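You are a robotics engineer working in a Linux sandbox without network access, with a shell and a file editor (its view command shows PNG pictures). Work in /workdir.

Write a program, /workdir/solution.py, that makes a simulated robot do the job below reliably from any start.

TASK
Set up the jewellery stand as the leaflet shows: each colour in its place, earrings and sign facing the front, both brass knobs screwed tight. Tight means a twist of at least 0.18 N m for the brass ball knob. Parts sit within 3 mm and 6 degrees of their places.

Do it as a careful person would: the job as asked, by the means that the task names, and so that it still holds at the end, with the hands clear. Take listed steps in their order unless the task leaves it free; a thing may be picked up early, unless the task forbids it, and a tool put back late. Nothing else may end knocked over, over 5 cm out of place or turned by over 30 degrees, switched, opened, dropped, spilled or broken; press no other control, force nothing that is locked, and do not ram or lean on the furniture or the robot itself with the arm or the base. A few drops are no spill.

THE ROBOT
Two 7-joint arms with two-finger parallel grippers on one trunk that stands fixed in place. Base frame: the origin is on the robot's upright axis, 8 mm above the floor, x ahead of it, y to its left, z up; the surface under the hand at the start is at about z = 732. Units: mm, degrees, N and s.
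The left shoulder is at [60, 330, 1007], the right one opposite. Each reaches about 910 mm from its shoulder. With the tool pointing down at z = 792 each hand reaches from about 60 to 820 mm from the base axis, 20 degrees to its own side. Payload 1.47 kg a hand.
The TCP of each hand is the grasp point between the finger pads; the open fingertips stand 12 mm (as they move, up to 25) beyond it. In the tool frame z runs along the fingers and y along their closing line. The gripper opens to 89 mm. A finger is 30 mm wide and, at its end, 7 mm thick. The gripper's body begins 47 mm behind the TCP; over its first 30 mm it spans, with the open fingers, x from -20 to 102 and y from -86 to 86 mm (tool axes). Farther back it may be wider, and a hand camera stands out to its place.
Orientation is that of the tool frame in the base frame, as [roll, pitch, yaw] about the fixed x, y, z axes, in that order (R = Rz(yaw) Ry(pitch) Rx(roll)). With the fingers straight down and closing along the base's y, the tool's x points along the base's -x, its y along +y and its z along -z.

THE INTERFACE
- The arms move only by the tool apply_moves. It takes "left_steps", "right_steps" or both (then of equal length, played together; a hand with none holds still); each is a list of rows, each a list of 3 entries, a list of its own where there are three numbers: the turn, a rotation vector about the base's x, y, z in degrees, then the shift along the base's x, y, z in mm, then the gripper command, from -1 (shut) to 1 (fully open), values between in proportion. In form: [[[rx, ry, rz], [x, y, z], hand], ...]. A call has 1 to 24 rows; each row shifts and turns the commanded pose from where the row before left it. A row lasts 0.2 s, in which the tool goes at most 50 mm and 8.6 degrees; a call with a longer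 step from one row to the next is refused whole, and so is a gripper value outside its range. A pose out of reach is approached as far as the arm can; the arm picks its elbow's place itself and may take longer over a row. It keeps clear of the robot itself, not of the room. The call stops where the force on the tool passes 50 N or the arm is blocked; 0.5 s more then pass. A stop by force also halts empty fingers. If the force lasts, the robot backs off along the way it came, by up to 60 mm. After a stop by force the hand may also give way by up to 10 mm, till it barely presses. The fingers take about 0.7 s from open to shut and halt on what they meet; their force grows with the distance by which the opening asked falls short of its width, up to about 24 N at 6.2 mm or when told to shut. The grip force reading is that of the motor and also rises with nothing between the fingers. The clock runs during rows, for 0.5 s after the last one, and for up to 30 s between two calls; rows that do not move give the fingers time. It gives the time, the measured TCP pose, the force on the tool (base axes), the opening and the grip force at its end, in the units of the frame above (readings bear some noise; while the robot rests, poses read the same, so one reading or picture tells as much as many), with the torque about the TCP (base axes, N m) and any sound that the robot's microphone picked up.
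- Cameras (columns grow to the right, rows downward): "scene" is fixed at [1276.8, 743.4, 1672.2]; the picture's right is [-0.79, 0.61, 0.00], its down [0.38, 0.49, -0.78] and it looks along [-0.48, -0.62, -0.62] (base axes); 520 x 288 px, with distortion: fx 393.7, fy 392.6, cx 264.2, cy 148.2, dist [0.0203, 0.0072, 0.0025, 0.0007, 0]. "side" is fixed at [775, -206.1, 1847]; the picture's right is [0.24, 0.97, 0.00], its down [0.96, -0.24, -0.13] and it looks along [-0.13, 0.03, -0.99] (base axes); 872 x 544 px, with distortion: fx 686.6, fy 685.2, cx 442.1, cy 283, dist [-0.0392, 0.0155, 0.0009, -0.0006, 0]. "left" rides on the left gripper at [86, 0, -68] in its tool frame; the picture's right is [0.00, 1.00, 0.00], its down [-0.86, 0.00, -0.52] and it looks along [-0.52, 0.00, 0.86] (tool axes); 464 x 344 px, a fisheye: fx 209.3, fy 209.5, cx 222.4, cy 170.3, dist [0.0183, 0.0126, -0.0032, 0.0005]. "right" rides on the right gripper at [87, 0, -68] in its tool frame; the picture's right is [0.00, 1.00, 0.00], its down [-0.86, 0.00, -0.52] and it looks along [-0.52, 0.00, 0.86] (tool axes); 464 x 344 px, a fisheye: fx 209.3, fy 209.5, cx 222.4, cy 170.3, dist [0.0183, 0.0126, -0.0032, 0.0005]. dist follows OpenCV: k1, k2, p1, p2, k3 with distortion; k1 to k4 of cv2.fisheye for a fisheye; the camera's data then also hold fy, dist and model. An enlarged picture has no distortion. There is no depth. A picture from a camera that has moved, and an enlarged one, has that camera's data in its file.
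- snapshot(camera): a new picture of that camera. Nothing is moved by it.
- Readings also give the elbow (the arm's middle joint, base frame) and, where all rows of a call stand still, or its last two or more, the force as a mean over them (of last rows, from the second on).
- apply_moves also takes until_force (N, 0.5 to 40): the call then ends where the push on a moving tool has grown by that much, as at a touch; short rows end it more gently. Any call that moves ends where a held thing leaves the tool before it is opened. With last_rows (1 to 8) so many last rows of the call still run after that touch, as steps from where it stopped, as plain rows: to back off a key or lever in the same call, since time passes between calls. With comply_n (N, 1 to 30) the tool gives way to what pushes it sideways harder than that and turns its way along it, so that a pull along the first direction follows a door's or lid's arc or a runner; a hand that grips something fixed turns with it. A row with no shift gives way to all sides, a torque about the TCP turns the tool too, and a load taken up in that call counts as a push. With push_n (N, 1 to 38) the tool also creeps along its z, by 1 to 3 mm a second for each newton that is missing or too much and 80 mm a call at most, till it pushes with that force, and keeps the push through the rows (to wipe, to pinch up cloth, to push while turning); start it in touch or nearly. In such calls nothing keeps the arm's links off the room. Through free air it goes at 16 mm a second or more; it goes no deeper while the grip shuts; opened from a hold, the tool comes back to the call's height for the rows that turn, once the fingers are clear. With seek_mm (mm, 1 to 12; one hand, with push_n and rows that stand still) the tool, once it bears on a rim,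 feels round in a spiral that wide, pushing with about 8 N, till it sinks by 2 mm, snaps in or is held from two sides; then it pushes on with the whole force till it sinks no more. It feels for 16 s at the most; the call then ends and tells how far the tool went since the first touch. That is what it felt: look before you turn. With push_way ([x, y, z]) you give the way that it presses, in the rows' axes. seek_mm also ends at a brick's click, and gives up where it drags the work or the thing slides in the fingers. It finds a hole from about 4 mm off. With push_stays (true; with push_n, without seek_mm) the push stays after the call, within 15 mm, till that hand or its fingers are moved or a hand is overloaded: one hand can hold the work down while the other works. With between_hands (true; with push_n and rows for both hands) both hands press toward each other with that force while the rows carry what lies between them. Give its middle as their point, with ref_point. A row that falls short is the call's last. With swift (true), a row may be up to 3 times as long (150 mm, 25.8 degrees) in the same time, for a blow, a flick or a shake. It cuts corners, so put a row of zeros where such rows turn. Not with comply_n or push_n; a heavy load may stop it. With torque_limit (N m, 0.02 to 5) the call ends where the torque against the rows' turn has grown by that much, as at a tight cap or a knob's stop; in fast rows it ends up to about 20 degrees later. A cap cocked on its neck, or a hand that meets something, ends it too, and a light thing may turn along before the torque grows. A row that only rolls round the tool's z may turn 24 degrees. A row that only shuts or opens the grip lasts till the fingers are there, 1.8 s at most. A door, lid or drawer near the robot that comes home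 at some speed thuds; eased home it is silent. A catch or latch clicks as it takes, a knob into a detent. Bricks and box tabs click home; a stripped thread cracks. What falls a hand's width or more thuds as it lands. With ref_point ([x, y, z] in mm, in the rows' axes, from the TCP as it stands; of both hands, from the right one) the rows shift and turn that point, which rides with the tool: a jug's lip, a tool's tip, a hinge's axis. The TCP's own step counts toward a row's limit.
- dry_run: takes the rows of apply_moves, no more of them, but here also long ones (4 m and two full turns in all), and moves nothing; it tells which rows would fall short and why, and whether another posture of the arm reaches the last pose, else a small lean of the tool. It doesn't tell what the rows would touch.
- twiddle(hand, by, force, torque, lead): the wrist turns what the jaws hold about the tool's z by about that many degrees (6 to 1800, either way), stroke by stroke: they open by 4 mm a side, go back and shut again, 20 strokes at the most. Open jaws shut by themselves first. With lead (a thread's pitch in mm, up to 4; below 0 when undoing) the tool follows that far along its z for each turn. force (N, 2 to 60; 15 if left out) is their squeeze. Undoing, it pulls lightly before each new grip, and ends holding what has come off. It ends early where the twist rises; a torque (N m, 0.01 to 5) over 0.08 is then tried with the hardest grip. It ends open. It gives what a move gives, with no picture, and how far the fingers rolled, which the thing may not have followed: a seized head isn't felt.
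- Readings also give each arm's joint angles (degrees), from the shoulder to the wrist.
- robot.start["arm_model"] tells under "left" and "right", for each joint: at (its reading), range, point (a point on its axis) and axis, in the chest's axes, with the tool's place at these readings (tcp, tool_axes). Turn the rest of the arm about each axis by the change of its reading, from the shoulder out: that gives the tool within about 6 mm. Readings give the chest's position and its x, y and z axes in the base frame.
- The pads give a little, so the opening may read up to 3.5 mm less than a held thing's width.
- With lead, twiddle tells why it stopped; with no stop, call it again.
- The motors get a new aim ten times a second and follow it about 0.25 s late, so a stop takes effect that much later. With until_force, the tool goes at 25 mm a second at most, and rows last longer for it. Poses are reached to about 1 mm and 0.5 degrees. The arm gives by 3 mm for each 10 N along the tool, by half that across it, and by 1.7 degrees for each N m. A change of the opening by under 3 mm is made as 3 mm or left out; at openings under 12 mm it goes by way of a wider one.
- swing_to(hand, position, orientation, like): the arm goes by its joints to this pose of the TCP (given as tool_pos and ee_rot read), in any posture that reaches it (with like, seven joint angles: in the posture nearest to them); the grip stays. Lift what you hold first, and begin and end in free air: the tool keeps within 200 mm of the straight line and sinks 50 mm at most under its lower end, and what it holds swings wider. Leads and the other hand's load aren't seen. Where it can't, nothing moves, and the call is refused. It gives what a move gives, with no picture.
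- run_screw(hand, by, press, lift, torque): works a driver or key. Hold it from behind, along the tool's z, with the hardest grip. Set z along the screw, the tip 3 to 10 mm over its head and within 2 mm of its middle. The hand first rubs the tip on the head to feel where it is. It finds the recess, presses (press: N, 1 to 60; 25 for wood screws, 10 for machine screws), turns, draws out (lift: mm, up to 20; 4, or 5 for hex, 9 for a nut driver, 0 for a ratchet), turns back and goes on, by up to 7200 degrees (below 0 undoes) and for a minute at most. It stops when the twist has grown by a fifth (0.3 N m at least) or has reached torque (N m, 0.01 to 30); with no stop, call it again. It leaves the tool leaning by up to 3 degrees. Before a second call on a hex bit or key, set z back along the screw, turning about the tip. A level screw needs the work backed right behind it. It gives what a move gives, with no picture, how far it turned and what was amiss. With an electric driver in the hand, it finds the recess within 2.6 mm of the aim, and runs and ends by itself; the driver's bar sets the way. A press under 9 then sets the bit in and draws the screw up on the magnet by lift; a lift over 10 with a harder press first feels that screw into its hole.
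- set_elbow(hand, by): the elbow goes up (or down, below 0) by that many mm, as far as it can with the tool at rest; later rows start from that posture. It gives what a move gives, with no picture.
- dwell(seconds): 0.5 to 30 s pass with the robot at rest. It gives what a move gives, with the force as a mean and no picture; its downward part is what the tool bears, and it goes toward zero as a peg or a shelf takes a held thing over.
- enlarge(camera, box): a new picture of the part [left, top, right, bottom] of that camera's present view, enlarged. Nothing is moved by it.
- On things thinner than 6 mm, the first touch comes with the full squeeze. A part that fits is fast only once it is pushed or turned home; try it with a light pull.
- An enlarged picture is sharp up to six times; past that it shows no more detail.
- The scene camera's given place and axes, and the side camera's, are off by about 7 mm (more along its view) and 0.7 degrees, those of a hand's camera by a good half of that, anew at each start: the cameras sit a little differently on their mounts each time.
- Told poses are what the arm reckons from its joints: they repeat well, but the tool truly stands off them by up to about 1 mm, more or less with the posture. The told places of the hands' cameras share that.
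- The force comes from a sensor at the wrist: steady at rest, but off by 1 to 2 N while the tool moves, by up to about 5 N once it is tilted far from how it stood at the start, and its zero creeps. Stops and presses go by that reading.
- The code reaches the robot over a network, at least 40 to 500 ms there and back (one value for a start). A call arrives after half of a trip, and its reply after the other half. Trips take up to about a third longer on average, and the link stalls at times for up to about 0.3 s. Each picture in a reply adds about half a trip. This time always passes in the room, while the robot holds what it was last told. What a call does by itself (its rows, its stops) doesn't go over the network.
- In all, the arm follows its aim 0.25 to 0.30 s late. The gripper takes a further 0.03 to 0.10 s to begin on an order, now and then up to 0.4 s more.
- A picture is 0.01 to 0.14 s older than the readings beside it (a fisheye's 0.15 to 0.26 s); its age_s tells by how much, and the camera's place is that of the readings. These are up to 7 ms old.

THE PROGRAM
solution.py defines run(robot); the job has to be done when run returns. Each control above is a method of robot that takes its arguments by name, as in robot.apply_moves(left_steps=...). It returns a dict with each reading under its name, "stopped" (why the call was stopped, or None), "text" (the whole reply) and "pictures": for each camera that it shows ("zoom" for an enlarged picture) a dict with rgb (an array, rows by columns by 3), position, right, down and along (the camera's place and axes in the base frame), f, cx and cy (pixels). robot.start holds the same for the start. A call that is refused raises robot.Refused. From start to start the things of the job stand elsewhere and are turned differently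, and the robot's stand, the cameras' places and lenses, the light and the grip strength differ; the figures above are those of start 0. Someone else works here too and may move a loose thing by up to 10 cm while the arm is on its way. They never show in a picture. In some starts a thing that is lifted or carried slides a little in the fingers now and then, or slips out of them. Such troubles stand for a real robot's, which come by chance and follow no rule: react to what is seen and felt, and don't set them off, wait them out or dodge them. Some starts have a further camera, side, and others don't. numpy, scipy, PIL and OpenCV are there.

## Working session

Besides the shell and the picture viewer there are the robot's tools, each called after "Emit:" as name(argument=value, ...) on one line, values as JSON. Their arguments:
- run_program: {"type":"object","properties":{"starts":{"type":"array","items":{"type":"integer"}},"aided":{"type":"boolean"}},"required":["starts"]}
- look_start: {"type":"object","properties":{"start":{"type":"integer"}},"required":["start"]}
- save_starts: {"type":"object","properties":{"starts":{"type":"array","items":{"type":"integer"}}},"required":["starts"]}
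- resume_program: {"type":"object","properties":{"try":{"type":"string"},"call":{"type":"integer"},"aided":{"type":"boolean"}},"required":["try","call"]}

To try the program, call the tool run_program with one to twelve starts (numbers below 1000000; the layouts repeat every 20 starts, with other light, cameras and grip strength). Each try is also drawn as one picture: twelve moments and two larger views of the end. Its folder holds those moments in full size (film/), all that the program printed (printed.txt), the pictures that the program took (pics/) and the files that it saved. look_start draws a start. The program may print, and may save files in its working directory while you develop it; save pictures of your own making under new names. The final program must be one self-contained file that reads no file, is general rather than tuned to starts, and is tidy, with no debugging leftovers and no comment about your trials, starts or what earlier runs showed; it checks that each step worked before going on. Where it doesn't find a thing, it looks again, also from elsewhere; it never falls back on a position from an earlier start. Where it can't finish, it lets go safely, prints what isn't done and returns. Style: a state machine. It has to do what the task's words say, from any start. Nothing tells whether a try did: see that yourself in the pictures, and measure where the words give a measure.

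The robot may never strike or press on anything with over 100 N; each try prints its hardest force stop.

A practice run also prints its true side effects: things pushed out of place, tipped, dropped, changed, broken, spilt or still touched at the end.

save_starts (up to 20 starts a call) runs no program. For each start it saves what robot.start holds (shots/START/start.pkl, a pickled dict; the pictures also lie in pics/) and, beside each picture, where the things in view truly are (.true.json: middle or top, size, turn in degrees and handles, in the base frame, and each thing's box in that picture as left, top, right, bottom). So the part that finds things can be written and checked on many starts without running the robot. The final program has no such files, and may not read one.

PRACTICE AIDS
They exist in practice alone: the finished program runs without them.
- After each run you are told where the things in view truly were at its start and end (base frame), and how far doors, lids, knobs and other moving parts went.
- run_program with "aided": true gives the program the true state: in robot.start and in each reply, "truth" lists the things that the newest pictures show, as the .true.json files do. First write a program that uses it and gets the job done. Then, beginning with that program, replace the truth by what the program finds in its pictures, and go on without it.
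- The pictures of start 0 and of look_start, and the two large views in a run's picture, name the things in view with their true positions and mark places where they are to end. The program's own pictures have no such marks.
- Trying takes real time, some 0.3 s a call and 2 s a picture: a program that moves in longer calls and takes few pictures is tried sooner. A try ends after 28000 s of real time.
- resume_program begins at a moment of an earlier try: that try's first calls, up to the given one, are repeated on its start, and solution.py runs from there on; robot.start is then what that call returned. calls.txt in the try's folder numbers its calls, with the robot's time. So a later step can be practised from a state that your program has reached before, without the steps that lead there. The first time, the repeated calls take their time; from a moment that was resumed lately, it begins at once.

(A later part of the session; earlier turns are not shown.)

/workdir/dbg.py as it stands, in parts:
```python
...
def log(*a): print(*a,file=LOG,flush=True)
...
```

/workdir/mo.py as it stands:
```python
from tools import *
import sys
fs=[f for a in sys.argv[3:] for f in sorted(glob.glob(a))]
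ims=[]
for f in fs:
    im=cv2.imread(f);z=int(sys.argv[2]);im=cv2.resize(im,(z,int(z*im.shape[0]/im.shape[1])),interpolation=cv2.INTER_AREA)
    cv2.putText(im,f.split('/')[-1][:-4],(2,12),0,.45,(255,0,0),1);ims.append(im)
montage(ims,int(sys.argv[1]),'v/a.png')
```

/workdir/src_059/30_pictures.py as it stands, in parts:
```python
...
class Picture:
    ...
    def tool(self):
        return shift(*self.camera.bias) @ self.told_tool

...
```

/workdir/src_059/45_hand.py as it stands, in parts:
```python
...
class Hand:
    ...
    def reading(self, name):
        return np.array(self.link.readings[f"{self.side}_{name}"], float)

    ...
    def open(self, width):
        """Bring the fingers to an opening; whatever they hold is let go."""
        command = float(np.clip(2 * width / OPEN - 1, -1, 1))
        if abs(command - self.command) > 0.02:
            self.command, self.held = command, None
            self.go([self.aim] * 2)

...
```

View /workdir/v/fin0.png

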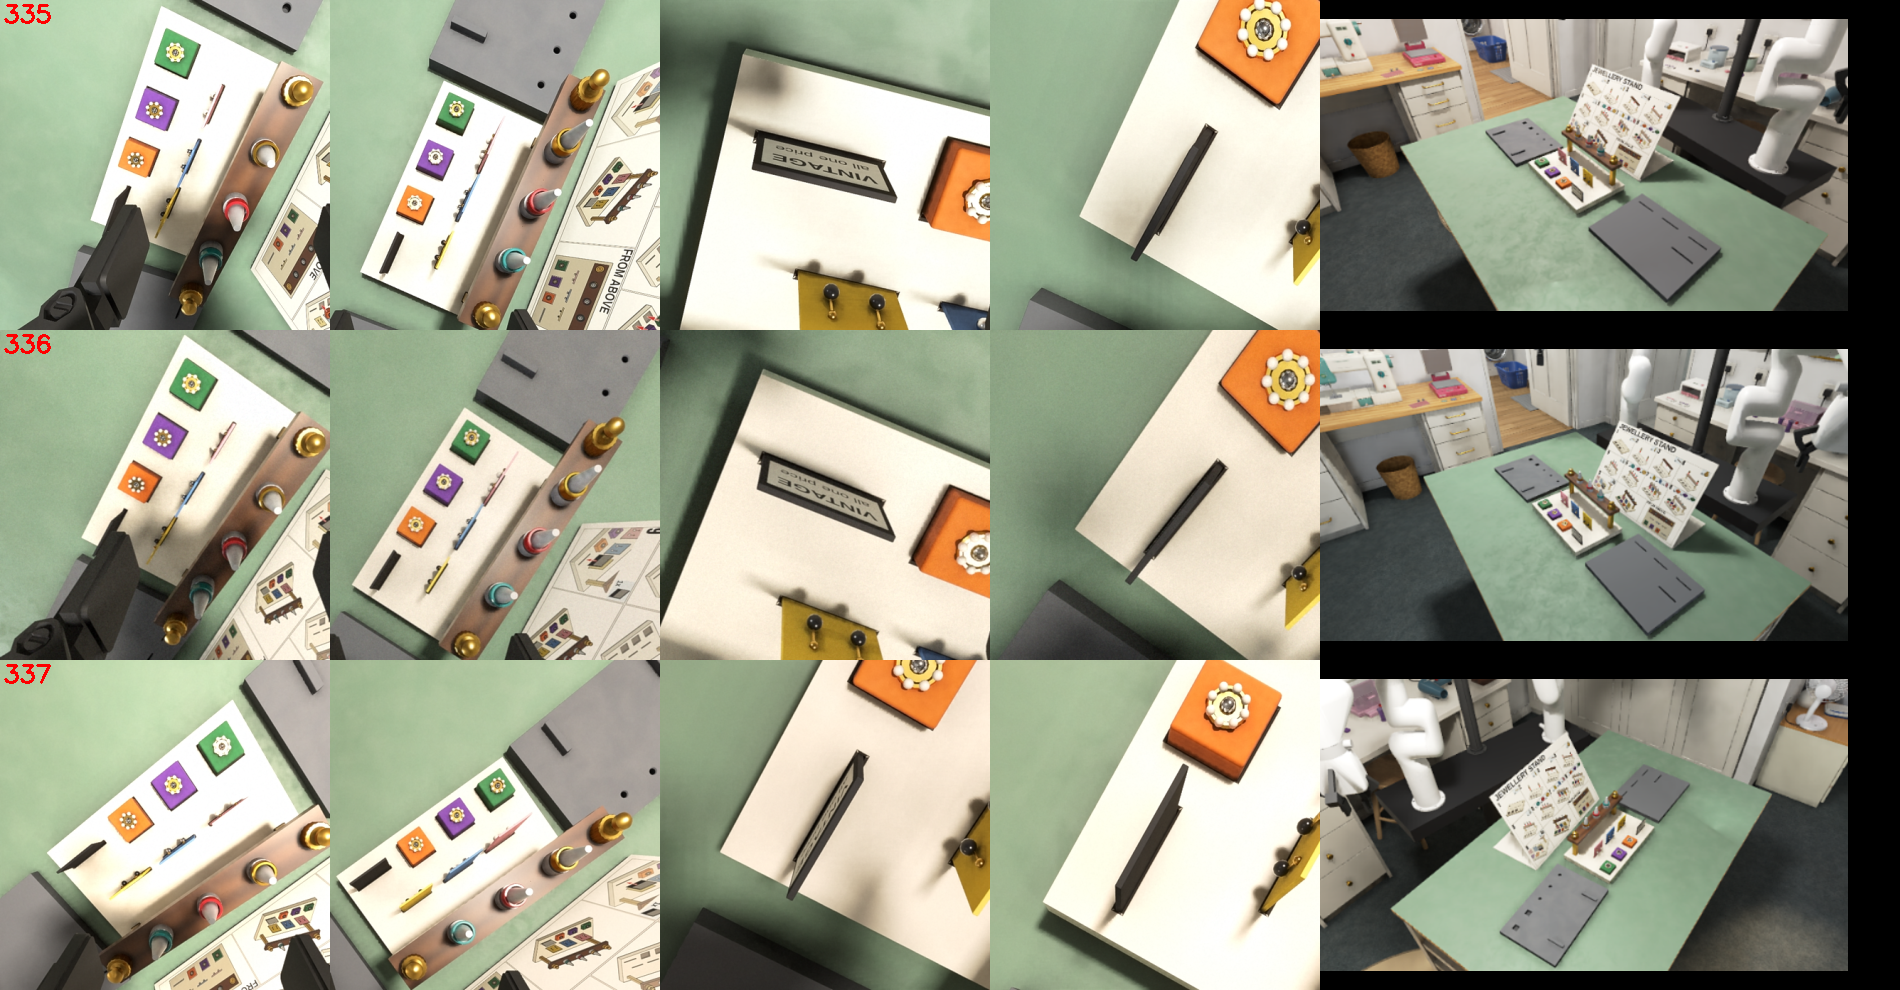

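View /workdir/v/fin1.png

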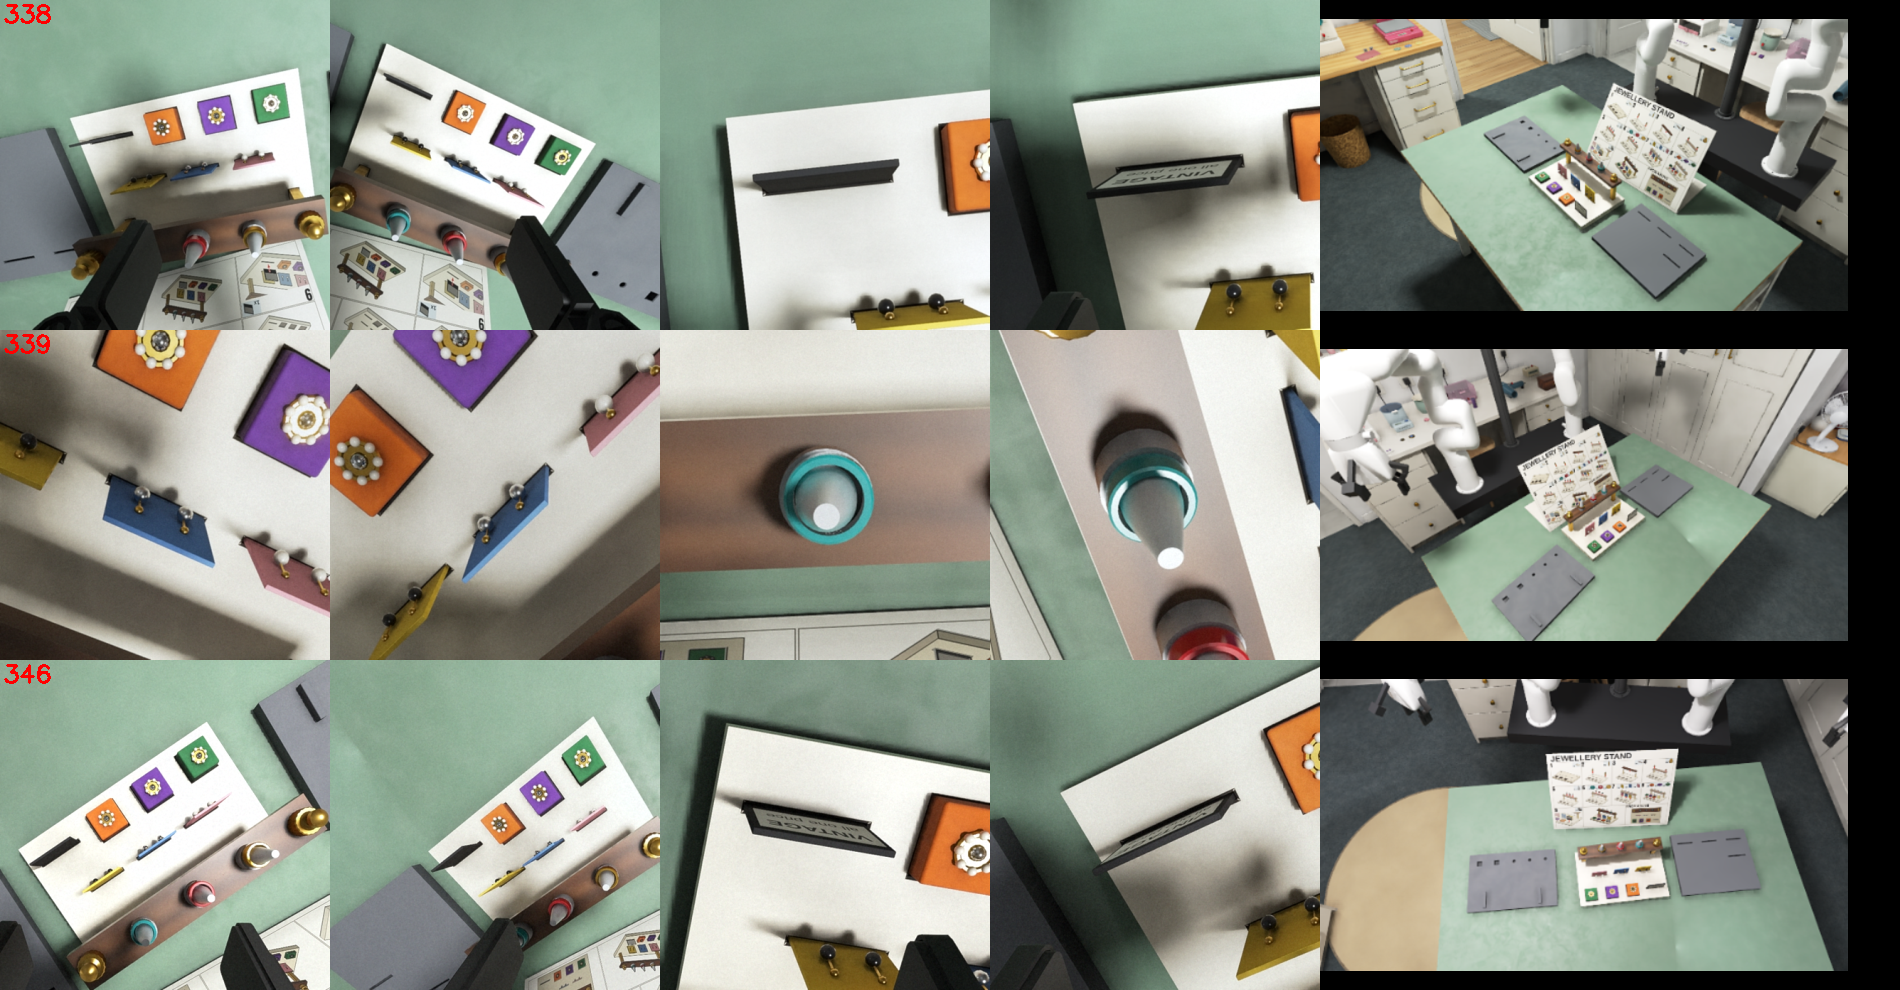

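```bash
cd /workdir && R=runs/059_start346; ls $R; cat $R/printed.txt; sed -n '300,306p' $R/calls.txt | cut -c1-300; grep -n "torque" $R/calls.txt | cut -c1-60 | awk '{print $1}' | tr '\n' ' '
```

```text
calls.txt
film
film.png
pics
printed.txt
solution.py
knob 2: tightened with 0.29 N m
knob 1: the gold knob does not go into its place
knob 1: the gold knob does not go into its place
knob 1: tightened with 0.22 N m
card 2: the blue card has slipped out of the fingers
The stand is set up.
300 680.7 s apply_moves
301 684.3 s apply_moves
302 685.5 s apply_moves
303 689.0 s apply_moves
304 690.2 s apply_moves
305 693.9 s apply_moves
306 695.1 s apply_moves
```

```bash
cd /workdir && R=runs/059_start346; python3 - <<'E'
import itertools
L=[l.split() for l in open('/workdir/runs/059_start346/calls.txt') if l[0].isdigit()]
n=0;out=[]
for k,g in itertools.groupby(L,key=lambda l:l[3] in('enlarge','snapshot')):
    g=list(g)
    if k: n+=len(g)
    elif len(g)>14: out.append((g[0][0],g[-1][0],'pics so far',n))
print(out)
E
ls $R/pics | grep png | sed -n '1,3p;100,103p'
```

```text
[('263', '322', 'pics so far', 73), ('458', '570', 'pics so far', 106)]
000_left.png
000_right.png
000_scene.png
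124_zoom.png
1254_zoom.png
1256_zoom.png
1257_left.png
```

```bash
cd /workdir && R=runs/059_start346; ls $R/pics | grep png | sort -n | awk -F_ '$1>=320 && $1<=600' | tr '\n' ' '; python3 mo.py 7 270 $(ls $R/pics | grep zoom.png | sort -n | awk -F_ -v R=$R '$1>=320 && $1<=595 {print R"/pics/"$0}')
```

```text
364_zoom.png 367_zoom.png 369_zoom.png 373_zoom.png 381_zoom.png 382_left.png 390_zoom.png 391_left.png 399_zoom.png 400_left.png 409_zoom.png 410_left.png 419_zoom.png 420_left.png 426_zoom.png 429_zoom.png 432_zoom.png 439_zoom.png 440_left.png 448_zoom.png 449_left.png 458_zoom.png 459_left.png 467_zoom.png 468_left.png 478_zoom.png 479_left.png 485_zoom.png 487_zoom.png 490_zoom.png 497_zoom.png 498_left.png 504_zoom.png 
```

View /workdir/v/a.png

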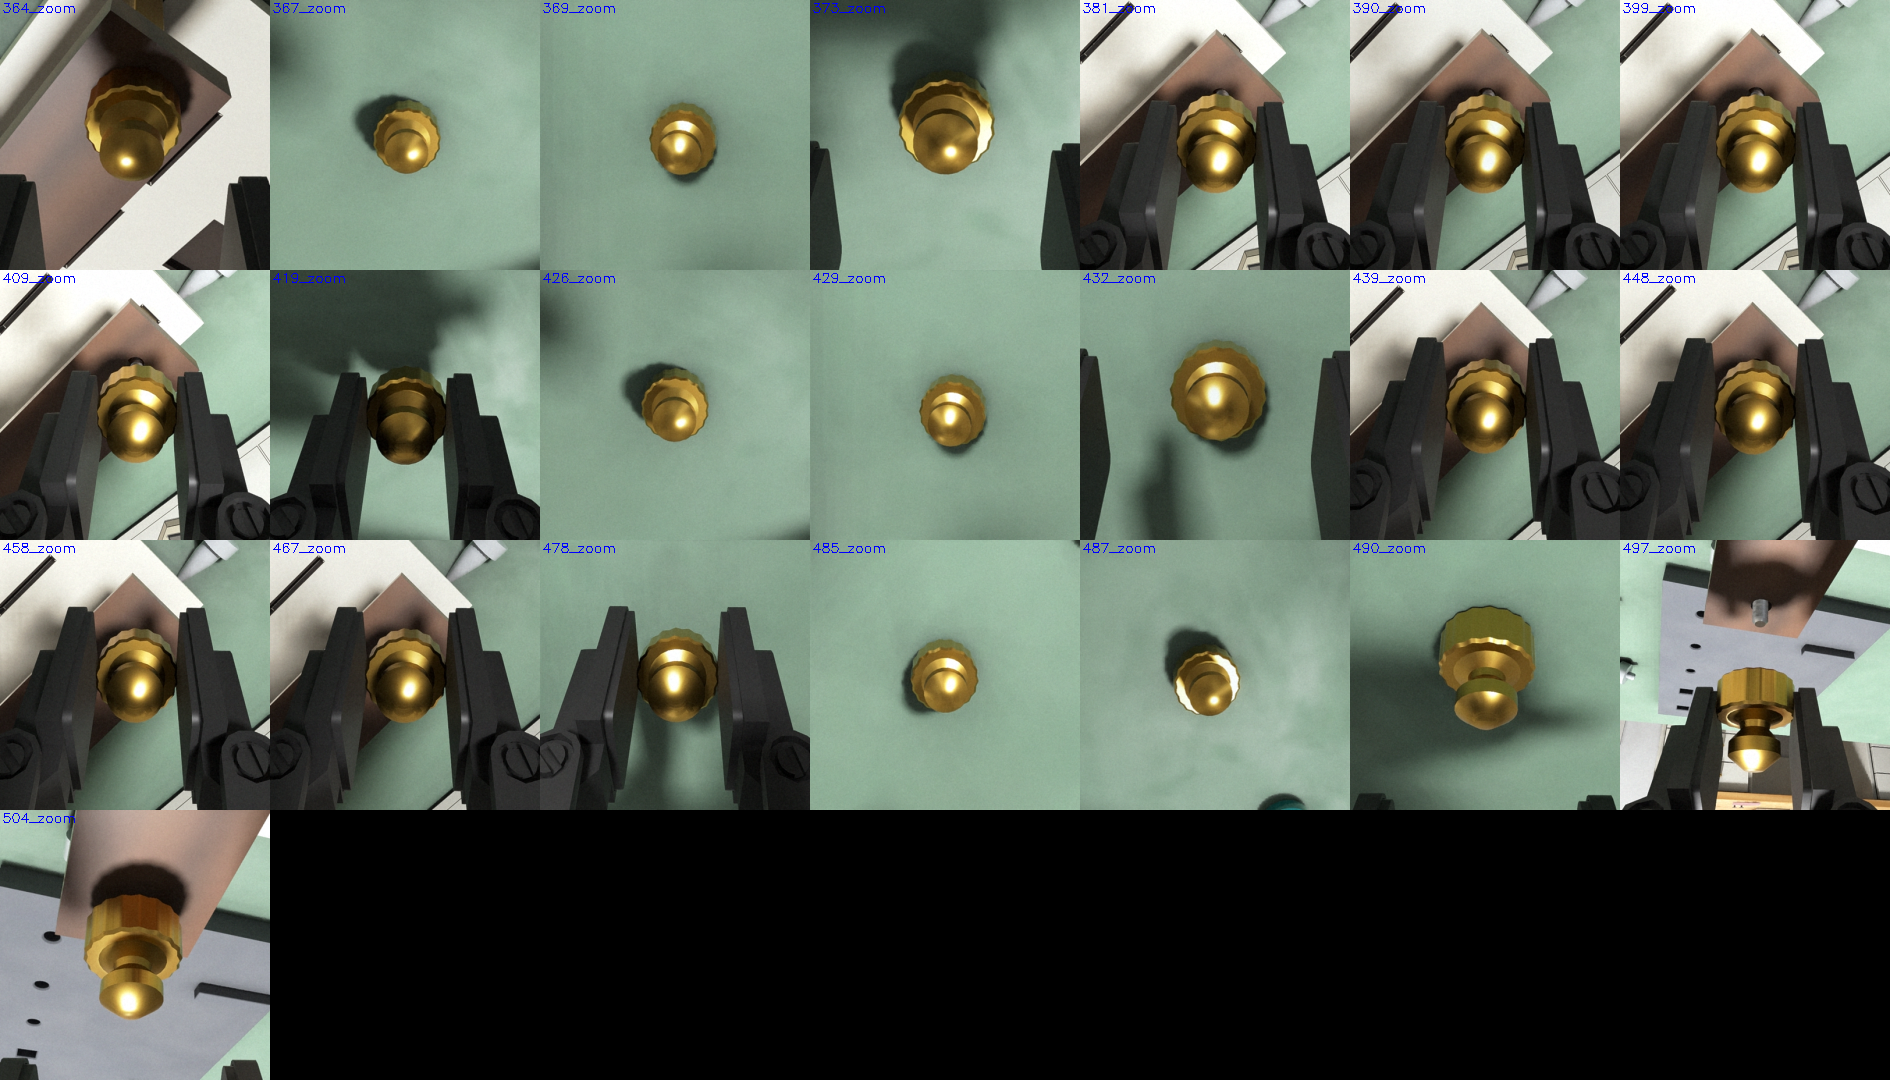

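```bash
cd /workdir && cat > x.py <<'E'
STOP=lambda job,name: name=='locate' and job.step.kind=='cone' and not job.step.keep_off
_tw=Hand.twist
def twist(self,p):
    r=_tw(self,p)
    if sys._getframe(1).f_code.co_name=='on_tighten': log('      twist %.3f'%r,self.reading('force'),100*self.reading('wrist_torque'),self.opening,(self.tool[:3,3]-p))
    return r
Hand.twist=twist
E
python3 build.py dbg.py x.py; sed -n '/def anchor/,/def overshadowed/p' src/35_scene.py | head -120
```

```text
    def anchor(self, board, pictures, *but):
        """Measure a board afresh and shift what lies on it along. Returns that shift, or None if the board is gone."""
        solids, rise = self.solids(board), 1 if board is self.plinth else 0.01
        guess = shift(z=self.table - board.pose[2, 3]) @ board.pose
        if sum(len(picture.outline(board.shape, guess, solids)[0]) for picture in pictures) < 100:
            return np.eye(4)

        def supports(pose):
            return [edge_support(picture, board.shape, pose, solids)[0] for picture in pictures]

        pose = max((fit(pictures, board.shape, guess, solids, reach, rise, spin=2) for reach in (1.6, 6)),
                   key=lambda pose: sum(supports(pose)))
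        if max(supports(pose)) < LIKELY:
            return None
        return self.shift_board(board, pose @ inverse(board.pose), *but)

    def shift_board(self, board, change, *but):
        load = [part for part in self.known(*self.fixed.values(), *but) if self.board_under(part.pose) is board]
        for thing in (board, *load):
            thing.pose = change @ thing.pose
        return change

    def settle(self):
        """Put the plinth back on the table: the height at which a camera has seen it holds for that view alone."""
        self.shift_board(self.plinth, shift(z=self.table - self.plinth.pose[2, 3]))

    def true_place(self, kind, place, pictures):
        """A place on the stand, corrected for the play of the part that bears it; a ring's own play offsets some."""
        bearer = FITS[kind][0]
        if bearer == "plinth":
            return place
        drawn = min(self.places(bearer), key=lambda pose: norm((pose - place)[:3, 3]))
        solids = self.solids(*(part for part in self.parts if part.kind == bearer))
        found = fit(pictures, SHAPES[bearer], drawn, solids, 1.6, 0.01, spin=0.5) @ inverse(drawn) @ place
        return blend(found, place, 0.4) if kind == "ring" else found

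    def calibrate(self, cameras, views, finger_views):
        """Measure how the cameras sit on the hands and how far the arms disagree, together with the plinth's place."""
        def unpack(values):
            """The change of the plinth's pose, and for each camera those of its mount and its bias."""
            changes = [(shift(*own[:3]) @ turn(own[3:6]), own[6:]) for own in values[4:].reshape(2, 9)]
            return shift(*values[:3]) @ turn(values[3] * Z, self.plinth.middle), dict(zip(cameras, changes))

        def as_seen(view, values):
            """Where the plinth or the fingers would have to be to look the same without these changes."""
            change, of_cameras = unpack(values)
            (nudge, bias), eye = of_cameras[view.camera], view.pose
            pose = view.tool if view in finger_views else shift(*-bias) @ change @ self.plinth.pose
            return eye @ inverse(eye @ nudge) @ pose

        solids = self.solids(self.plinth)
        sights = [(view, self.plinth.shape, functools.partial(as_seen, view), solids) for view in views]
        sights += [(view, finger_shape(view.opening), functools.partial(as_seen, view), None) for view in finger_views]
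        for reach in (6, 1.6):
            change, of_cameras = unpack(adjust(sights, [10, 10, 10, 2, *np.repeat([4, 0.6, 1] * 2, 3)], reach))
            for camera, (nudge, bias) in of_cameras.items():
                camera.mount, camera.bias = camera.mount @ nudge, camera.bias + bias
            self.shift_board(self.plinth, change)
        self.table = self.plinth.pose[2, 3]
        for tray in self.boards[1:]:
            tray.pose[2, 3] = self.table
            tray.pose = fit(views, tray.shape, tray.pose, self.solids(tray), 10, 0.01)

    def balance_colours(self, camera, pictures):
        """Take a camera's colour cast from the trays, which are plain grey."""
        grid, greys = list(itertools.product(range(-90, 91, 10), range(-120, 121, 10), [TRAY_TOP])), [[1, 1, 1]]
        for picture, tray in itertools.product(pictures, self.boards[1:]):
            points = apply(tray.pose, grid)
            seen = picture.free(points, self.solids(tray)) & (picture.camera is camera)
            greys.extend(np.maximum(sample(picture.rgb, picture.project(points)[None])[0, seen], 1))
        camera.gains = np.float32(np.median([grey[1] / np.array(grey) for grey in greys], axis=0))
```

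Emit:
run_program(starts=[346,337], aided=true)

```text
start 346: the program ran to its end; ended at 2305 s after 1013 calls; force stops 0; side effects: none; picture: runs/060_start346/film.png
truly, at the start (base frame, mm): cream display plinth middle [744.0, 31.0, 753.0], turned 99.0 degrees; square brass post middle [735.0, -466.0, 799.0], turned 98.0 degrees; square brass post middle [726.0, -407.0, 799.0], turned 98.0 degrees; walnut bridge middle [846.0, -334.0, 771.0], turned 98.0 degrees; grey ring cone middle [637.0, -392.0, 751.0], turned -61.0 degrees; wide gold ring middle [670.0, 305.0, 761.0], turned 99.0 degrees; pink earring card middle [586.0, 429.0, 778.0], turned 99.0 degrees; green brooch pad middle [735.0, 364.0, 768.0], turned 99.0 degrees; grey ring cone middle [699.0, -155.0, 751.0], turned 62.0 degrees; wide red ring middle [662.0, 356.0, 761.0], turned 99.0 degrees; blue earring card middle [615.0, 255.0, 778.0], turned 99.0 degrees; purple brooch pad middle [758.0, 436.0, 768.0], turned 16.0 degrees; grey ring cone middle [610.0, -274.0, 751.0], turned -83.0 degrees; wide teal ring middle [674.0, 207.0, 752.0], turned 37.0 degrees; yellow earring card middle [600.0, 342.0, 778.0], turned 99.0 degrees; orange brooch pad middle [749.0, 280.0, 768.0], turned 99.0 degrees
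truly, at the end (base frame, mm): cream display plinth middle [744.0, 31.0, 753.0], turned 99.0 degrees; square brass post middle [698.0, -100.0, 806.0], turned -83.0 degrees; square brass post middle [659.0, 140.0, 805.0], turned 97.0 degrees; walnut bridge middle [678.0, 21.0, 843.0], turned 100.0 degrees; grey ring cone middle [637.0, -392.0, 751.0], turned -61.0 degrees; wide gold ring middle [670.0, 305.0, 761.0], turned 99.0 degrees; pink earring card middle [586.0, 429.0, 778.0], turned 99.0 degrees; green brooch pad middle [735.0, 364.0, 768.0], turned 99.0 degrees; grey ring cone middle [699.0, -155.0, 751.0], turned 65.0 degrees; wide red ring middle [662.0, 356.0, 761.0], turned 99.0 degrees; blue earring card middle [615.0, 255.0, 778.0], turned 99.0 degrees; purple brooch pad middle [758.0, 436.0, 768.0], turned 16.0 degrees; grey ring cone middle [610.0, -274.0, 751.0], turned -83.0 degrees; wide teal ring middle [503.0, 240.0, 752.0], turned 3.0 degrees; yellow earring card middle [600.0, 342.0, 778.0], turned 99.0 degrees; orange brooch pad middle [749.0, 280.0, 768.0], turned 99.0 degrees
clearing away the teal ring: the teal ring has slipped out of the fingers
post 2: the gold post has slipped out of the fingers
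post 2: the gold post does not go into its place
post 2: the gold post does not go into its place
post 2: the gold post does not go into its place
post 2: the gold post is taking many moves
post 1: the gold post does not go into its place
post 1: the gold post does not go into its place
clearing away the gold knob: the gold knob is no longer where it was
knob 2: tightened with 0.27 N m
knob 1: the gold knob does not go into its place
knob 1: the gold knob does not go into its place
knob 1: tightened with 0.29 N m
tilts co106 ca1 co106 ca1 co106 ri90 ca1
real 2636 s, cpu 518 s, 491 MB

start 337: the program ran to its end; ended at 955 s after 416 calls; force stops 0; side effects: none; picture: runs/060_start337/film.png
truly, at the start (base frame, mm): cream display plinth middle [715.0, 22.0, 751.0], turned 101.0 degrees; square brass post middle [755.0, -428.0, 798.0], turned 104.0 degrees; square brass post middle [741.0, -370.0, 798.0], turned 104.0 degrees; walnut bridge middle [853.0, -285.0, 769.0], turned 104.0 degrees; grey ring cone middle [650.0, -310.0, 766.0], turned -160.0 degrees; wide gold ring middle [636.0, 294.0, 760.0], turned 101.0 degrees; pink earring card middle [549.0, 416.0, 776.0], turned 101.0 degrees; green brooch pad middle [700.0, 355.0, 767.0], turned 101.0 degrees; grey ring cone middle [710.0, -502.0, 766.0], turned 48.0 degrees; wide red ring middle [613.0, 338.0, 760.0], turned -39.0 degrees; blue earring card middle [581.0, 243.0, 776.0], turned 101.0 degrees; purple brooch pad middle [684.0, 439.0, 767.0], turned 101.0 degrees; grey ring cone middle [662.0, -376.0, 766.0], turned -59.0 degrees; wide teal ring middle [645.0, 243.0, 760.0], turned 101.0 degrees; yellow earring card middle [565.0, 330.0, 776.0], turned 101.0 degrees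; orange brooch pad middle [715.0, 272.0, 767.0], turned 101.0 degrees
truly, at the end (base frame, mm): cream display plinth middle [715.0, 22.0, 751.0], turned 101.0 degrees; square brass post middle [627.0, 130.0, 804.0], turned 98.0 degrees; square brass post middle [672.0, -110.0, 804.0], turned 98.0 degrees; walnut bridge middle [650.0, 11.0, 841.0], turned 101.0 degrees; grey ring cone middle [650.0, -310.0, 766.0], turned -160.0 degrees; wide gold ring middle [636.0, 294.0, 760.0], turned 101.0 degrees; pink earring card middle [549.0, 416.0, 776.0], turned 101.0 degrees; green brooch pad middle [700.0, 355.0, 767.0], turned 101.0 degrees; grey ring cone middle [710.0, -502.0, 766.0], turned 48.0 degrees; wide red ring middle [613.0, 338.0, 760.0], turned -39.0 degrees; blue earring card middle [581.0, 243.0, 776.0], turned 101.0 degrees; purple brooch pad middle [684.0, 439.0, 767.0], turned 101.0 degrees; grey ring cone middle [662.0, -376.0, 766.0], turned -59.0 degrees; wide teal ring middle [645.0, 243.0, 760.0], turned 101.0 degrees; yellow earring card middle [565.0, 330.0, 776.0], turned 101.0 degrees; orange brooch pad middle [715.0, 272.0, 767.0], turned 101.0 degrees
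clearing away the gold knob: the gold knob is no longer where it was
knob 2: tightened with 0.30 N m
knob 1: the gold knob does not go into its place
knob 1: tightened with 0.29 N m
tilts po1 po1 br1 ca1 ca1 ca1
real 1047 s, cpu 182 s, 370 MB
```

```bash
cd /workdir && head -1 runs/060_start346/log.txt; grep -v "force on the tool changed\|twist\|fit anchor\|press\|recover" runs/060_start346/log.txt | cut -c1-125 | awk '/locate_post/{f=1} f' | head -75
```

```text
48 survey_post0 740.624371113621 [743.1  30.7 752.6] [-3.9  1.6  5.4  0.  -0.3 -0.6 -0.   0.   0.1] [-4.2  0.8  4.6 -0.   0.2 -0.7  0.1 -0.  -0.1] 87s
78 locate_post1 gold post [ 734.6 -466.3  797.9] tilt 0 [-0.3 -0.2  0. ] 2s
78 plan_post1 right cost 1.4 GRASP goal lean 17/17 tilt 0 30 30 0s
85 grasp_post1 14.1 23.6 [-0.1  0.4  0.3] 0s
   call 86 apply_moves stopped in row 24 (right hand): the held thing left the tool; the commanded pose is now the measured o
86 carry_post1 SETBACK the gold post has slipped out of the fingers
102 locate_post1 gold post [679.5  61.6 771.7] tilt 90 [ 12.4 -26.1   7.2] 8s
102 plan_post1 right cost 8.1 GRASP goal lean 43/47 tilt 0 30 30 0s
113 grasp_post1 14.1 22.9 [1.5 0.5 2.7] 0s
   regrip False [ 0.2 -0.4  0.2 -0.1  0.3 -0. ] sup 0.72
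125 seat_post1 CARRY [-2.1  2.5 42.7  0.3  0.5  0.2] [1.6 0.6 2.7] 0s
   regrip False [-0.7  0.9 -0.1 -0.5 -0.5  0.1] sup 0.81
135 seat_post1 CARRY [-0.1 -0.7 40.2  0.1 -0.2  0. ] [1.4 0.6 2.7] 0s
   regrip False [ 0.1 -0.5  0.1  0.5 -0.  -0.6] sup 0.82
144 seat_post1 CARRY [ 0.2 -0.2 40.6  0.4  0.1  0.1] [1.3 0.5 2.8] 0s
   regrip False [ 0.2  0.2  0.2 -0.2 -0.1  0.3] sup 0.83
154 seat_post1 SETBACK the gold post does not go into its place
   regrip False [ 0.1 -0.2 -0.1  0.2  0.1 -0.4] sup 0.79
159 set_down_post1 0s
166 locate_post1 gold post [680.   55.5 770. ] tilt 89 [-0.4 -1.6 -3.4] 4s
166 plan_post1 right cost 10.1 GRASP goal lean 42/47 tilt 0 30 30 1s
173 grasp_post1 14.1 22.9 [1.2 0.5 2. ] 0s
   regrip True [-0.7 -0.4  0.6  0.1 -7.7  0.1] sup 0.74
177 align_post1 1s
   regrip True [ 4.5 -0.1 -3.8  0.4  0.6 -0.3] sup 0.81
180 align_post1 1s
   regrip False [-0.2  0.3 -0.  -0.1 -0.   0. ] sup 0.84
190 seat_post1 CARRY [ 0.4 -0.1 38.8 -0.   0.1 -0.3] [1.  0.2 2.5] 0s
   regrip False [ 0.   0.1  0.   0.  -0.  -0.1] sup 0.83
200 seat_post1 SETBACK the gold post does not go into its place
   regrip False [-0.1  0.  -0.1 -0.1  0.  -0.1] sup 0.73
205 set_down_post1 0s
221 locate_post1 gold post [680.4  54.9 772.2] tilt 91 [ 0.3 -0.8  4.3] 4s
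221 plan_post1 right cost 7.7 GRASP [697.9 -99.5 750.1] lean 38/53 tilt 0 30 30 2s
229 grasp_post1 14.1 22.3 [0.4 0.3 2.2] 0s
   regrip True [-2.1 -0.   3.9  0.1  2.2 -0.5] sup 0.86
233 align_post1 1s
   regrip False [-0.3 -0.3 -0.3 -0.1 -0.   0.1] sup 0.86
243 seat_post1 CARRY [-0.5  1.2 37.1 -0.   0.  -0.2] [1.4 0.7 3.6] 0s
   regrip False [ 0.1 -0.   0.1 -0.1  0.   0.1] sup 0.90
253 seat_post1 CARRY [ 0.5  0.6 38.6 -0.1  0.1  0.2] [1.3 0.3 3.5] 0s
   regrip False [ 0.   0.2  0.1 -0.3  0.  -0.1] sup 0.90
263 seat_post1 SETBACK the gold post does not go into its place
   regrip False [-0.   0.1 -0.1 -0.1  0.   0.1] sup 0.81
269 set_down_post1 0s
271 locate_post1 gold post [680.6  54.7 771.9] tilt 91 [0. 0. 0.] 0s
323 survey_post1 740.7636929468323 [743.3  30.6 752.8] [-3.9  1.6  5.1 -0.  -0.2 -0.6 -0.4  0.2 -0.7] [-4.3  0.8  4.9 -0.   0
330 locate_post1 gold post [ 727.1 -406.7  798.1] tilt 0 [0.5 0.2 0. ] 2s
330 plan_post1 SETBACK the gold post is taking many moves
334 locate_post1 gold post [ 726.4 -406.5  798.1] tilt 0 [-0.6  0.2  0. ] 1s
334 plan_post1 right cost 5.4 GRASP goal lean 17/17 tilt 0 30 30 2s
341 grasp_post1 14.1 23.5 [-0.9  0.3  0.4] 0s
   regrip False [ 0.4  0.1  0.8  0.1 -0.3 -0.1] sup 0.85
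346 seat_post1 RELEASE [ 0.2 -0.1  1.2 -0.  -0.1 -0.1] [-2.2 -0.9  5.1] 0s
   fit find_in gold post 0.90 [ 0.1 -0.   0.   0.   0.  -0. ]
349 verify_post1 True [ 0.1 -0.1  0. ] [ 0.  0. -0.] lean 0.1 [('pink', 1), ('blue', 1), ('yell', 1)] 0s
427 locate_post0 gold post [680.4  54.6 772.9] tilt 89 [-159.   724.8   17.3] 123s
427 plan_post0 right cost 6.5 GRASP goal lean 42/47 tilt 0 30 30 0s
434 grasp_post0 14.1 23.3 [ 0.3 -0.6  2.7] 0s
   regrip True [ 1.3 -0.1  1.3  0.  -6.9 -0.3] sup 0.86
438 align_post0 1s
   regrip False [ 0.2  0.3 -0.2 -0.3  0.1  0.2] sup 0.84
447 seat_post0 CARRY [-0.2 -0.  40.4 -0.3  0.3 -0. ] [ 0.2 -0.7  2.5] 0s
   regrip False [ 0.2 -0.2  0.3  0.1 -0.2  0.1] sup 0.89
457 seat_post0 CARRY [-0.6  0.8 38.6  0.8  0.  -0. ] [ 0.3 -0.5  2.3] 0s
   regrip False [-0.4 -0.1 -0.4  0.1  0.3  0.1] sup 0.88
467 seat_post0 SETBACK the gold post does not go into its place
   regrip False [ 0.3  0.4  0.2 -0.1  0.   0.1] sup 0.82
472 set_down_post0 0s
488 locate_post0 gold post [680.4  55.5 772.1] tilt 91 [-0.8  0.6  1.4] 5s
488 plan_post0 right cost 10.2 GRASP goal lean 38/53 tilt 0 30 30 2s
496 grasp_post0 14.1 22.7 [ 0.  -0.7  1.9] 0s
   regrip True [-3.1 -0.2  1.7 -0.3  1.   0.2] sup 0.83
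500 align_post0 1s
   regrip False [ 0.6  0.1  0.3 -0.1  0.4  0. ] sup 0.93
510 seat_post0 CARRY [-0.   1.4 38.7  0.1 -0.  -0.1] [ 0.9 -0.4  3.5] 0s
```

```bash
cd /workdir && grep -v "force on the tool changed\|twist\|recover" runs/060_start346/log.txt | cut -c1-135 | awk '/locate_knob0/{f=1} f' | head -48; echo; head -1 runs/060_start337/log.txt; grep -v "force on the tool changed\|twist\|recover" runs/060_start337/log.txt | cut -c1-135 | awk '/locate_knob0/{f=1} f' | head -20
```

```text
792 locate_knob0 gold knob [493.7 313.9 755.3] tilt 0 [ 0.2 -0.2  0. ] 4s
792 plan_knob0 left cost 3.0 GRASP goal lean 17/17 tilt 0 41 41 1s
800 grasp_knob0 24.8 22.5 [ 0.1 -0.6 -0.6] 0s
   regrip False [ 0.3 -0.   0.4 -0.1  0.  -0. ] sup 0.79
   fit true_place post [-0.3 -1.6  0.   0.  -0.  -0. ] sup [43. 28.] free [ 0.6  0.2  1.2  0.6 -0.3  0. ]
   press [ 0.8 -0.2 -1.8] [-0.1 -0.1  4.7]
   press [ 0.4 -0.7 -0.2] [ 0.  -0.2  5.5]
810 seat_knob0 CARRY [-0.2  0.2 32.  -0.1 -0.2 -0.1] [ 0.3 -0.3 -0.7] 0s
   regrip False [-0.3 -0.1 -0.1  0.1  0.1  0. ] sup 0.80
   fit true_place post [ 1.2  0.1 -0.   0.   0.   0. ] sup [45. 20.] free [-0.6 -0.  -1.8 -0.4  0.1 -0. ]
   press [ 0.6 -1.6 -1.9] [-0.1 -0.1  5.3]
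   press [0.6 0.1 0. ] [ 0.1 -0.5  5.6]
819 seat_knob0 CARRY [ 0.4 -0.1 32.8  0.1 -0.1 -0. ] [ 0.5 -0.3 -0.9] 0s
   regrip False [ 0.2  0.   0.1 -0.1 -0.  -0. ] sup 0.79
   fit true_place post [ 1.4 -0.5  0.  -0.   0.   0. ] sup [38. 14.] free [-1.  -0.9 -1.6 -1.2  1.1 -0. ]
   press [ 0.3 -0.4 -1.9] [-0.2 -0.5  5.7]
   press [ 0.4  0.  -0.1] [ 0.  -0.5  4.9]
828 seat_knob0 CARRY [ 0.3  0.2 32.6 -0.   0.  -0. ] [ 0.2 -0.2 -0.7] 0s
   regrip False [-0.2  0.1  0.2  0.  -0.1  0.1] sup 0.81
   fit true_place post [ 0.5  0.8 -0.   0.  -0.  -0. ] sup [46. 10.] free [ 0.2  0.1  0.3  0.2 -0.2  0. ]
   press [ 0.3 -0.7 -1.5] [ 0.1 -0.6  5.5]
   press [0.1 0.  0. ] [ 0.1 -0.5  5.5]
837 seat_knob0 SETBACK the gold knob does not go into its place
   regrip False [-0.  -0.  -0.1  0.  -0.1  0. ] sup 0.84
842 set_down_knob0 0s
849 locate_knob0 gold knob [494.  314.2 755.3] tilt 0 [ 0.3  0.4 -0. ] 4s
849 plan_knob0 left cost 5.8 GRASP goal lean 27/27 tilt 0 41 41 1s
856 grasp_knob0 26.0 23.1 [ 0.3 -0.3 -0.5] 0s
   regrip False [ 0.1 -0.3  0.1  0.  -0.   0.3] sup 0.73
   fit true_place post [0. 0. 0. 0. 0. 0.] sup [0. 0.] free [0. 0. 0. 0. 0. 0.]
   press [ 0.3 -1.8 -1.6] [ 0.1 -0.1  5.9]
   press [ 0.1 -0.3  0. ] [ 0.3 -0.6  5.4]
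866 seat_knob0 CARRY [-0.1 -0.5 32.2 -0.1  0.   0.3] [ 0.3 -0.3 -0.4] 0s
   regrip False [0.2 0.4 0.3 0.2 0.2 0. ] sup 0.78
   fit true_place post [0. 0. 0. 0. 0. 0.] sup [0. 0.] free [0. 0. 0. 0. 0. 0.]
   press [ 0.6 -1.6 -1. ] [ 0.  -0.5  5.3]
   press [ 0.6 -0.9  0.2] [ 0.1 -0.3  4.8]
875 seat_knob0 CARRY [ 0.2  0.3 32.8 -0.  -0.1  0.2] [ 0.1 -0.3 -0.5] 0s
   regrip False [-0.1 -0.3 -0.1 -0.1 -0.   0.3] sup 0.77
   fit true_place post [0. 0. 0. 0. 0. 0.] sup [0. 0.] free [0. 0. 0. 0. 0. 0.]
   press [ 0.8 -0.7 -2. ] [ 0.3 -0.4  5.4]
   press [ 0.5  0.4 -0.1] [ 0.4 -0.4  5.7]
884 seat_knob0 CARRY [ 0.1 -0.2 32.8  0.2  0.  -0. ] [ 0.1  0.  -0.6] 0s
   regrip False [-0.3 -0.1  0.  -0.2 -0.1 -0. ] sup 0.77
   fit true_place post [0. 0. 0. 0. 0. 0.] sup [0. 0.] free [0. 0. 0. 0. 0. 0.]
   press [ 0.7 -0.7 -0.9] [ 0.1 -0.4  5. ]
   press [ 0.6 -1.  -0.1] [ 0.2 -0.5  5.4]
893 seat_knob0 SETBACK the gold knob does not go into its place

48 survey_post0 739.1679540839561 [714.6  21.3 751.2] [ 0.3 -0.2  1.9 -0.   0.2 -0.3 -0.2  0.3 -0.6] [-1.4 -2.3 -1.7 -0.2 -0.2  0.3  0.2 -0.3  0.6] 85s
296 locate_knob0 gold knob [ 585.5 -368.3  753.7] tilt 0 [-0.   0.1 -2.6] 4s
296 plan_knob0 right cost 0.0 GRASP goal lean 0/0 tilt 0 41 41 1s
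303 grasp_knob0 25.8 28.0 [0.4 0.  0. ] 0s
   regrip False [-0.3  0.2 -0.7 -0.2 -0.   0. ] sup 0.81
   fit true_place post [ 0.4 -0.3 -0.   0.   0.   0.1] sup [70. 63.] free [-1.  -0.4  2.6 -1.3  2.9 -2. ]
   press [ 1.5  0.4 -5.3] [ 0.2 -0.6  6.1]
   press [ 0.3 -0.1  0. ] [-0.8 -0.6  5.1]
312 seat_knob0 CARRY [-0.1  0.2 32.1  0.2  0.6  0. ] [ 0.1  0.1 -0.5] 0s
   regrip False [ 0.3 -0.4  0.1 -0.  -0.3  0. ] sup 0.82
   fit true_place post [-1.1  0.1  0.  -0.  -0.  -0.1] sup [63. 68.] free [-0.6 -0.5  2.4 -1.5  2.4 -1.6]
   press [ 0.9  0.5 -4.6] [ 0.  -0.2  6.1]
   press [ 0.8 -0.2 -0.2] [ 0.1 -0.3  4.7]
321 seat_knob0 CARRY [-0.2  0.3 32.1 -0.2  0.   0.1] [ 0.3  0.  -0.6] 0s
   regrip False [-0.1  0.2 -0.4  0.1  0.6  0. ] sup 0.81
   fit true_place post [-1.4  0.5  0.  -0.  -0.  -0.1] sup [54. 64.] free [-0.4 -0.7  1.7 -1.4  1.6 -1.2]
   press [ 1.1  0.6 -4.7] [-0.4 -0.1  5.4]
   press [ 0.4  0.5 -0.1] [-0.1  0.   6.6]
330 seat_knob0 CARRY [ 0.1 -0.4 33.7 -0.2 -0.1 -0.4] [ 0.4 -0.5  0.3] 0s
   regrip False [ 0.1 -0.1  0.  -0.   0.6  0. ] sup 0.82
   fit true_place post [-0.8 -0.4  0.  -0.  -0.  -0.1] sup [70. 72.] free [-0.5 -0.3  2.1 -1.1  1.9 -1.9]
```

```bash
cd /workdir; grep -l seek_mm src_*/*.py t*.py e*.py 2>/dev/null | tr '\n' ' '; grep -v "force on the tool changed\|twist\|recover" runs/060_start346/log.txt | cut -c1-135 | awk '/^113 /{f=1} f' | head -22;  python3 mo.py 4 470 runs/060_start346/o0{101,102,116,127,232,235,437,440,499,502,802,858}_*.png 2>&1 | tail -1; ls runs/060_start346/o0{09,10,11}*
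```

```text
113 grasp_post1 14.1 22.9 [1.5 0.5 2.7] 0s
   regrip False [ 0.2 -0.4  0.2 -0.1  0.3 -0. ] sup 0.72
   press [ 0.1 -0.1  0. ] [1.3 0.6 6.2]
   press [-0.1  0.1  0. ] [1.6 0.9 4.5]
   press [ 0.5 -0.2 -3. ] [1.8 0.6 5. ]
125 seat_post1 CARRY [-2.1  2.5 42.7  0.3  0.5  0.2] [1.6 0.6 2.7] 0s
   regrip False [-0.7  0.9 -0.1 -0.5 -0.5  0.1] sup 0.81
   press [ 0.1 -0.1 -3. ] [1.2 0.4 6.1]
   press [0. 0. 0.] [1.2 0.5 6.1]
   press [-0.4 -0.3 -3. ] [1.8 0.  4.3]
135 seat_post1 CARRY [-0.1 -0.7 40.2  0.1 -0.2  0. ] [1.4 0.6 2.7] 0s
   regrip False [ 0.1 -0.5  0.1  0.5 -0.  -0.6] sup 0.82
   press [ 0.1 -0.2 -4.4] [1.  0.4 6.3]
   press [ 0.6 -0.1 -3.4] [1.1 0.5 6.2]
144 seat_post1 CARRY [ 0.2 -0.2 40.6  0.4  0.1  0.1] [1.3 0.5 2.8] 0s
   regrip False [ 0.2  0.2  0.2 -0.2 -0.1  0.3] sup 0.83
   press [ 0.4  0.  -3.1] [0.9 0.4 6.2]
   press [-0.1  0.   0. ] [1.4 1.1 4.7]
   press [ 0.1 -0.4 -2.8] [1.2 0.2 6.1]
154 seat_post1 SETBACK the gold post does not go into its place
   regrip False [ 0.1 -0.2 -0.1  0.2  0.1 -0.4] sup 0.79
159 set_down_post1 0s
runs/060_start346/o0092_locate_post1.png
runs/060_start346/o0094_locate_post1.png
runs/060_start346/o0100_locate_post1.png
runs/060_start346/o0102_locate_post1.png
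runs/060_start346/o0109_approach_post1.png
runs/060_start346/o0117_align_post1.png
runs/060_start346/o0118_align_post1.png
```

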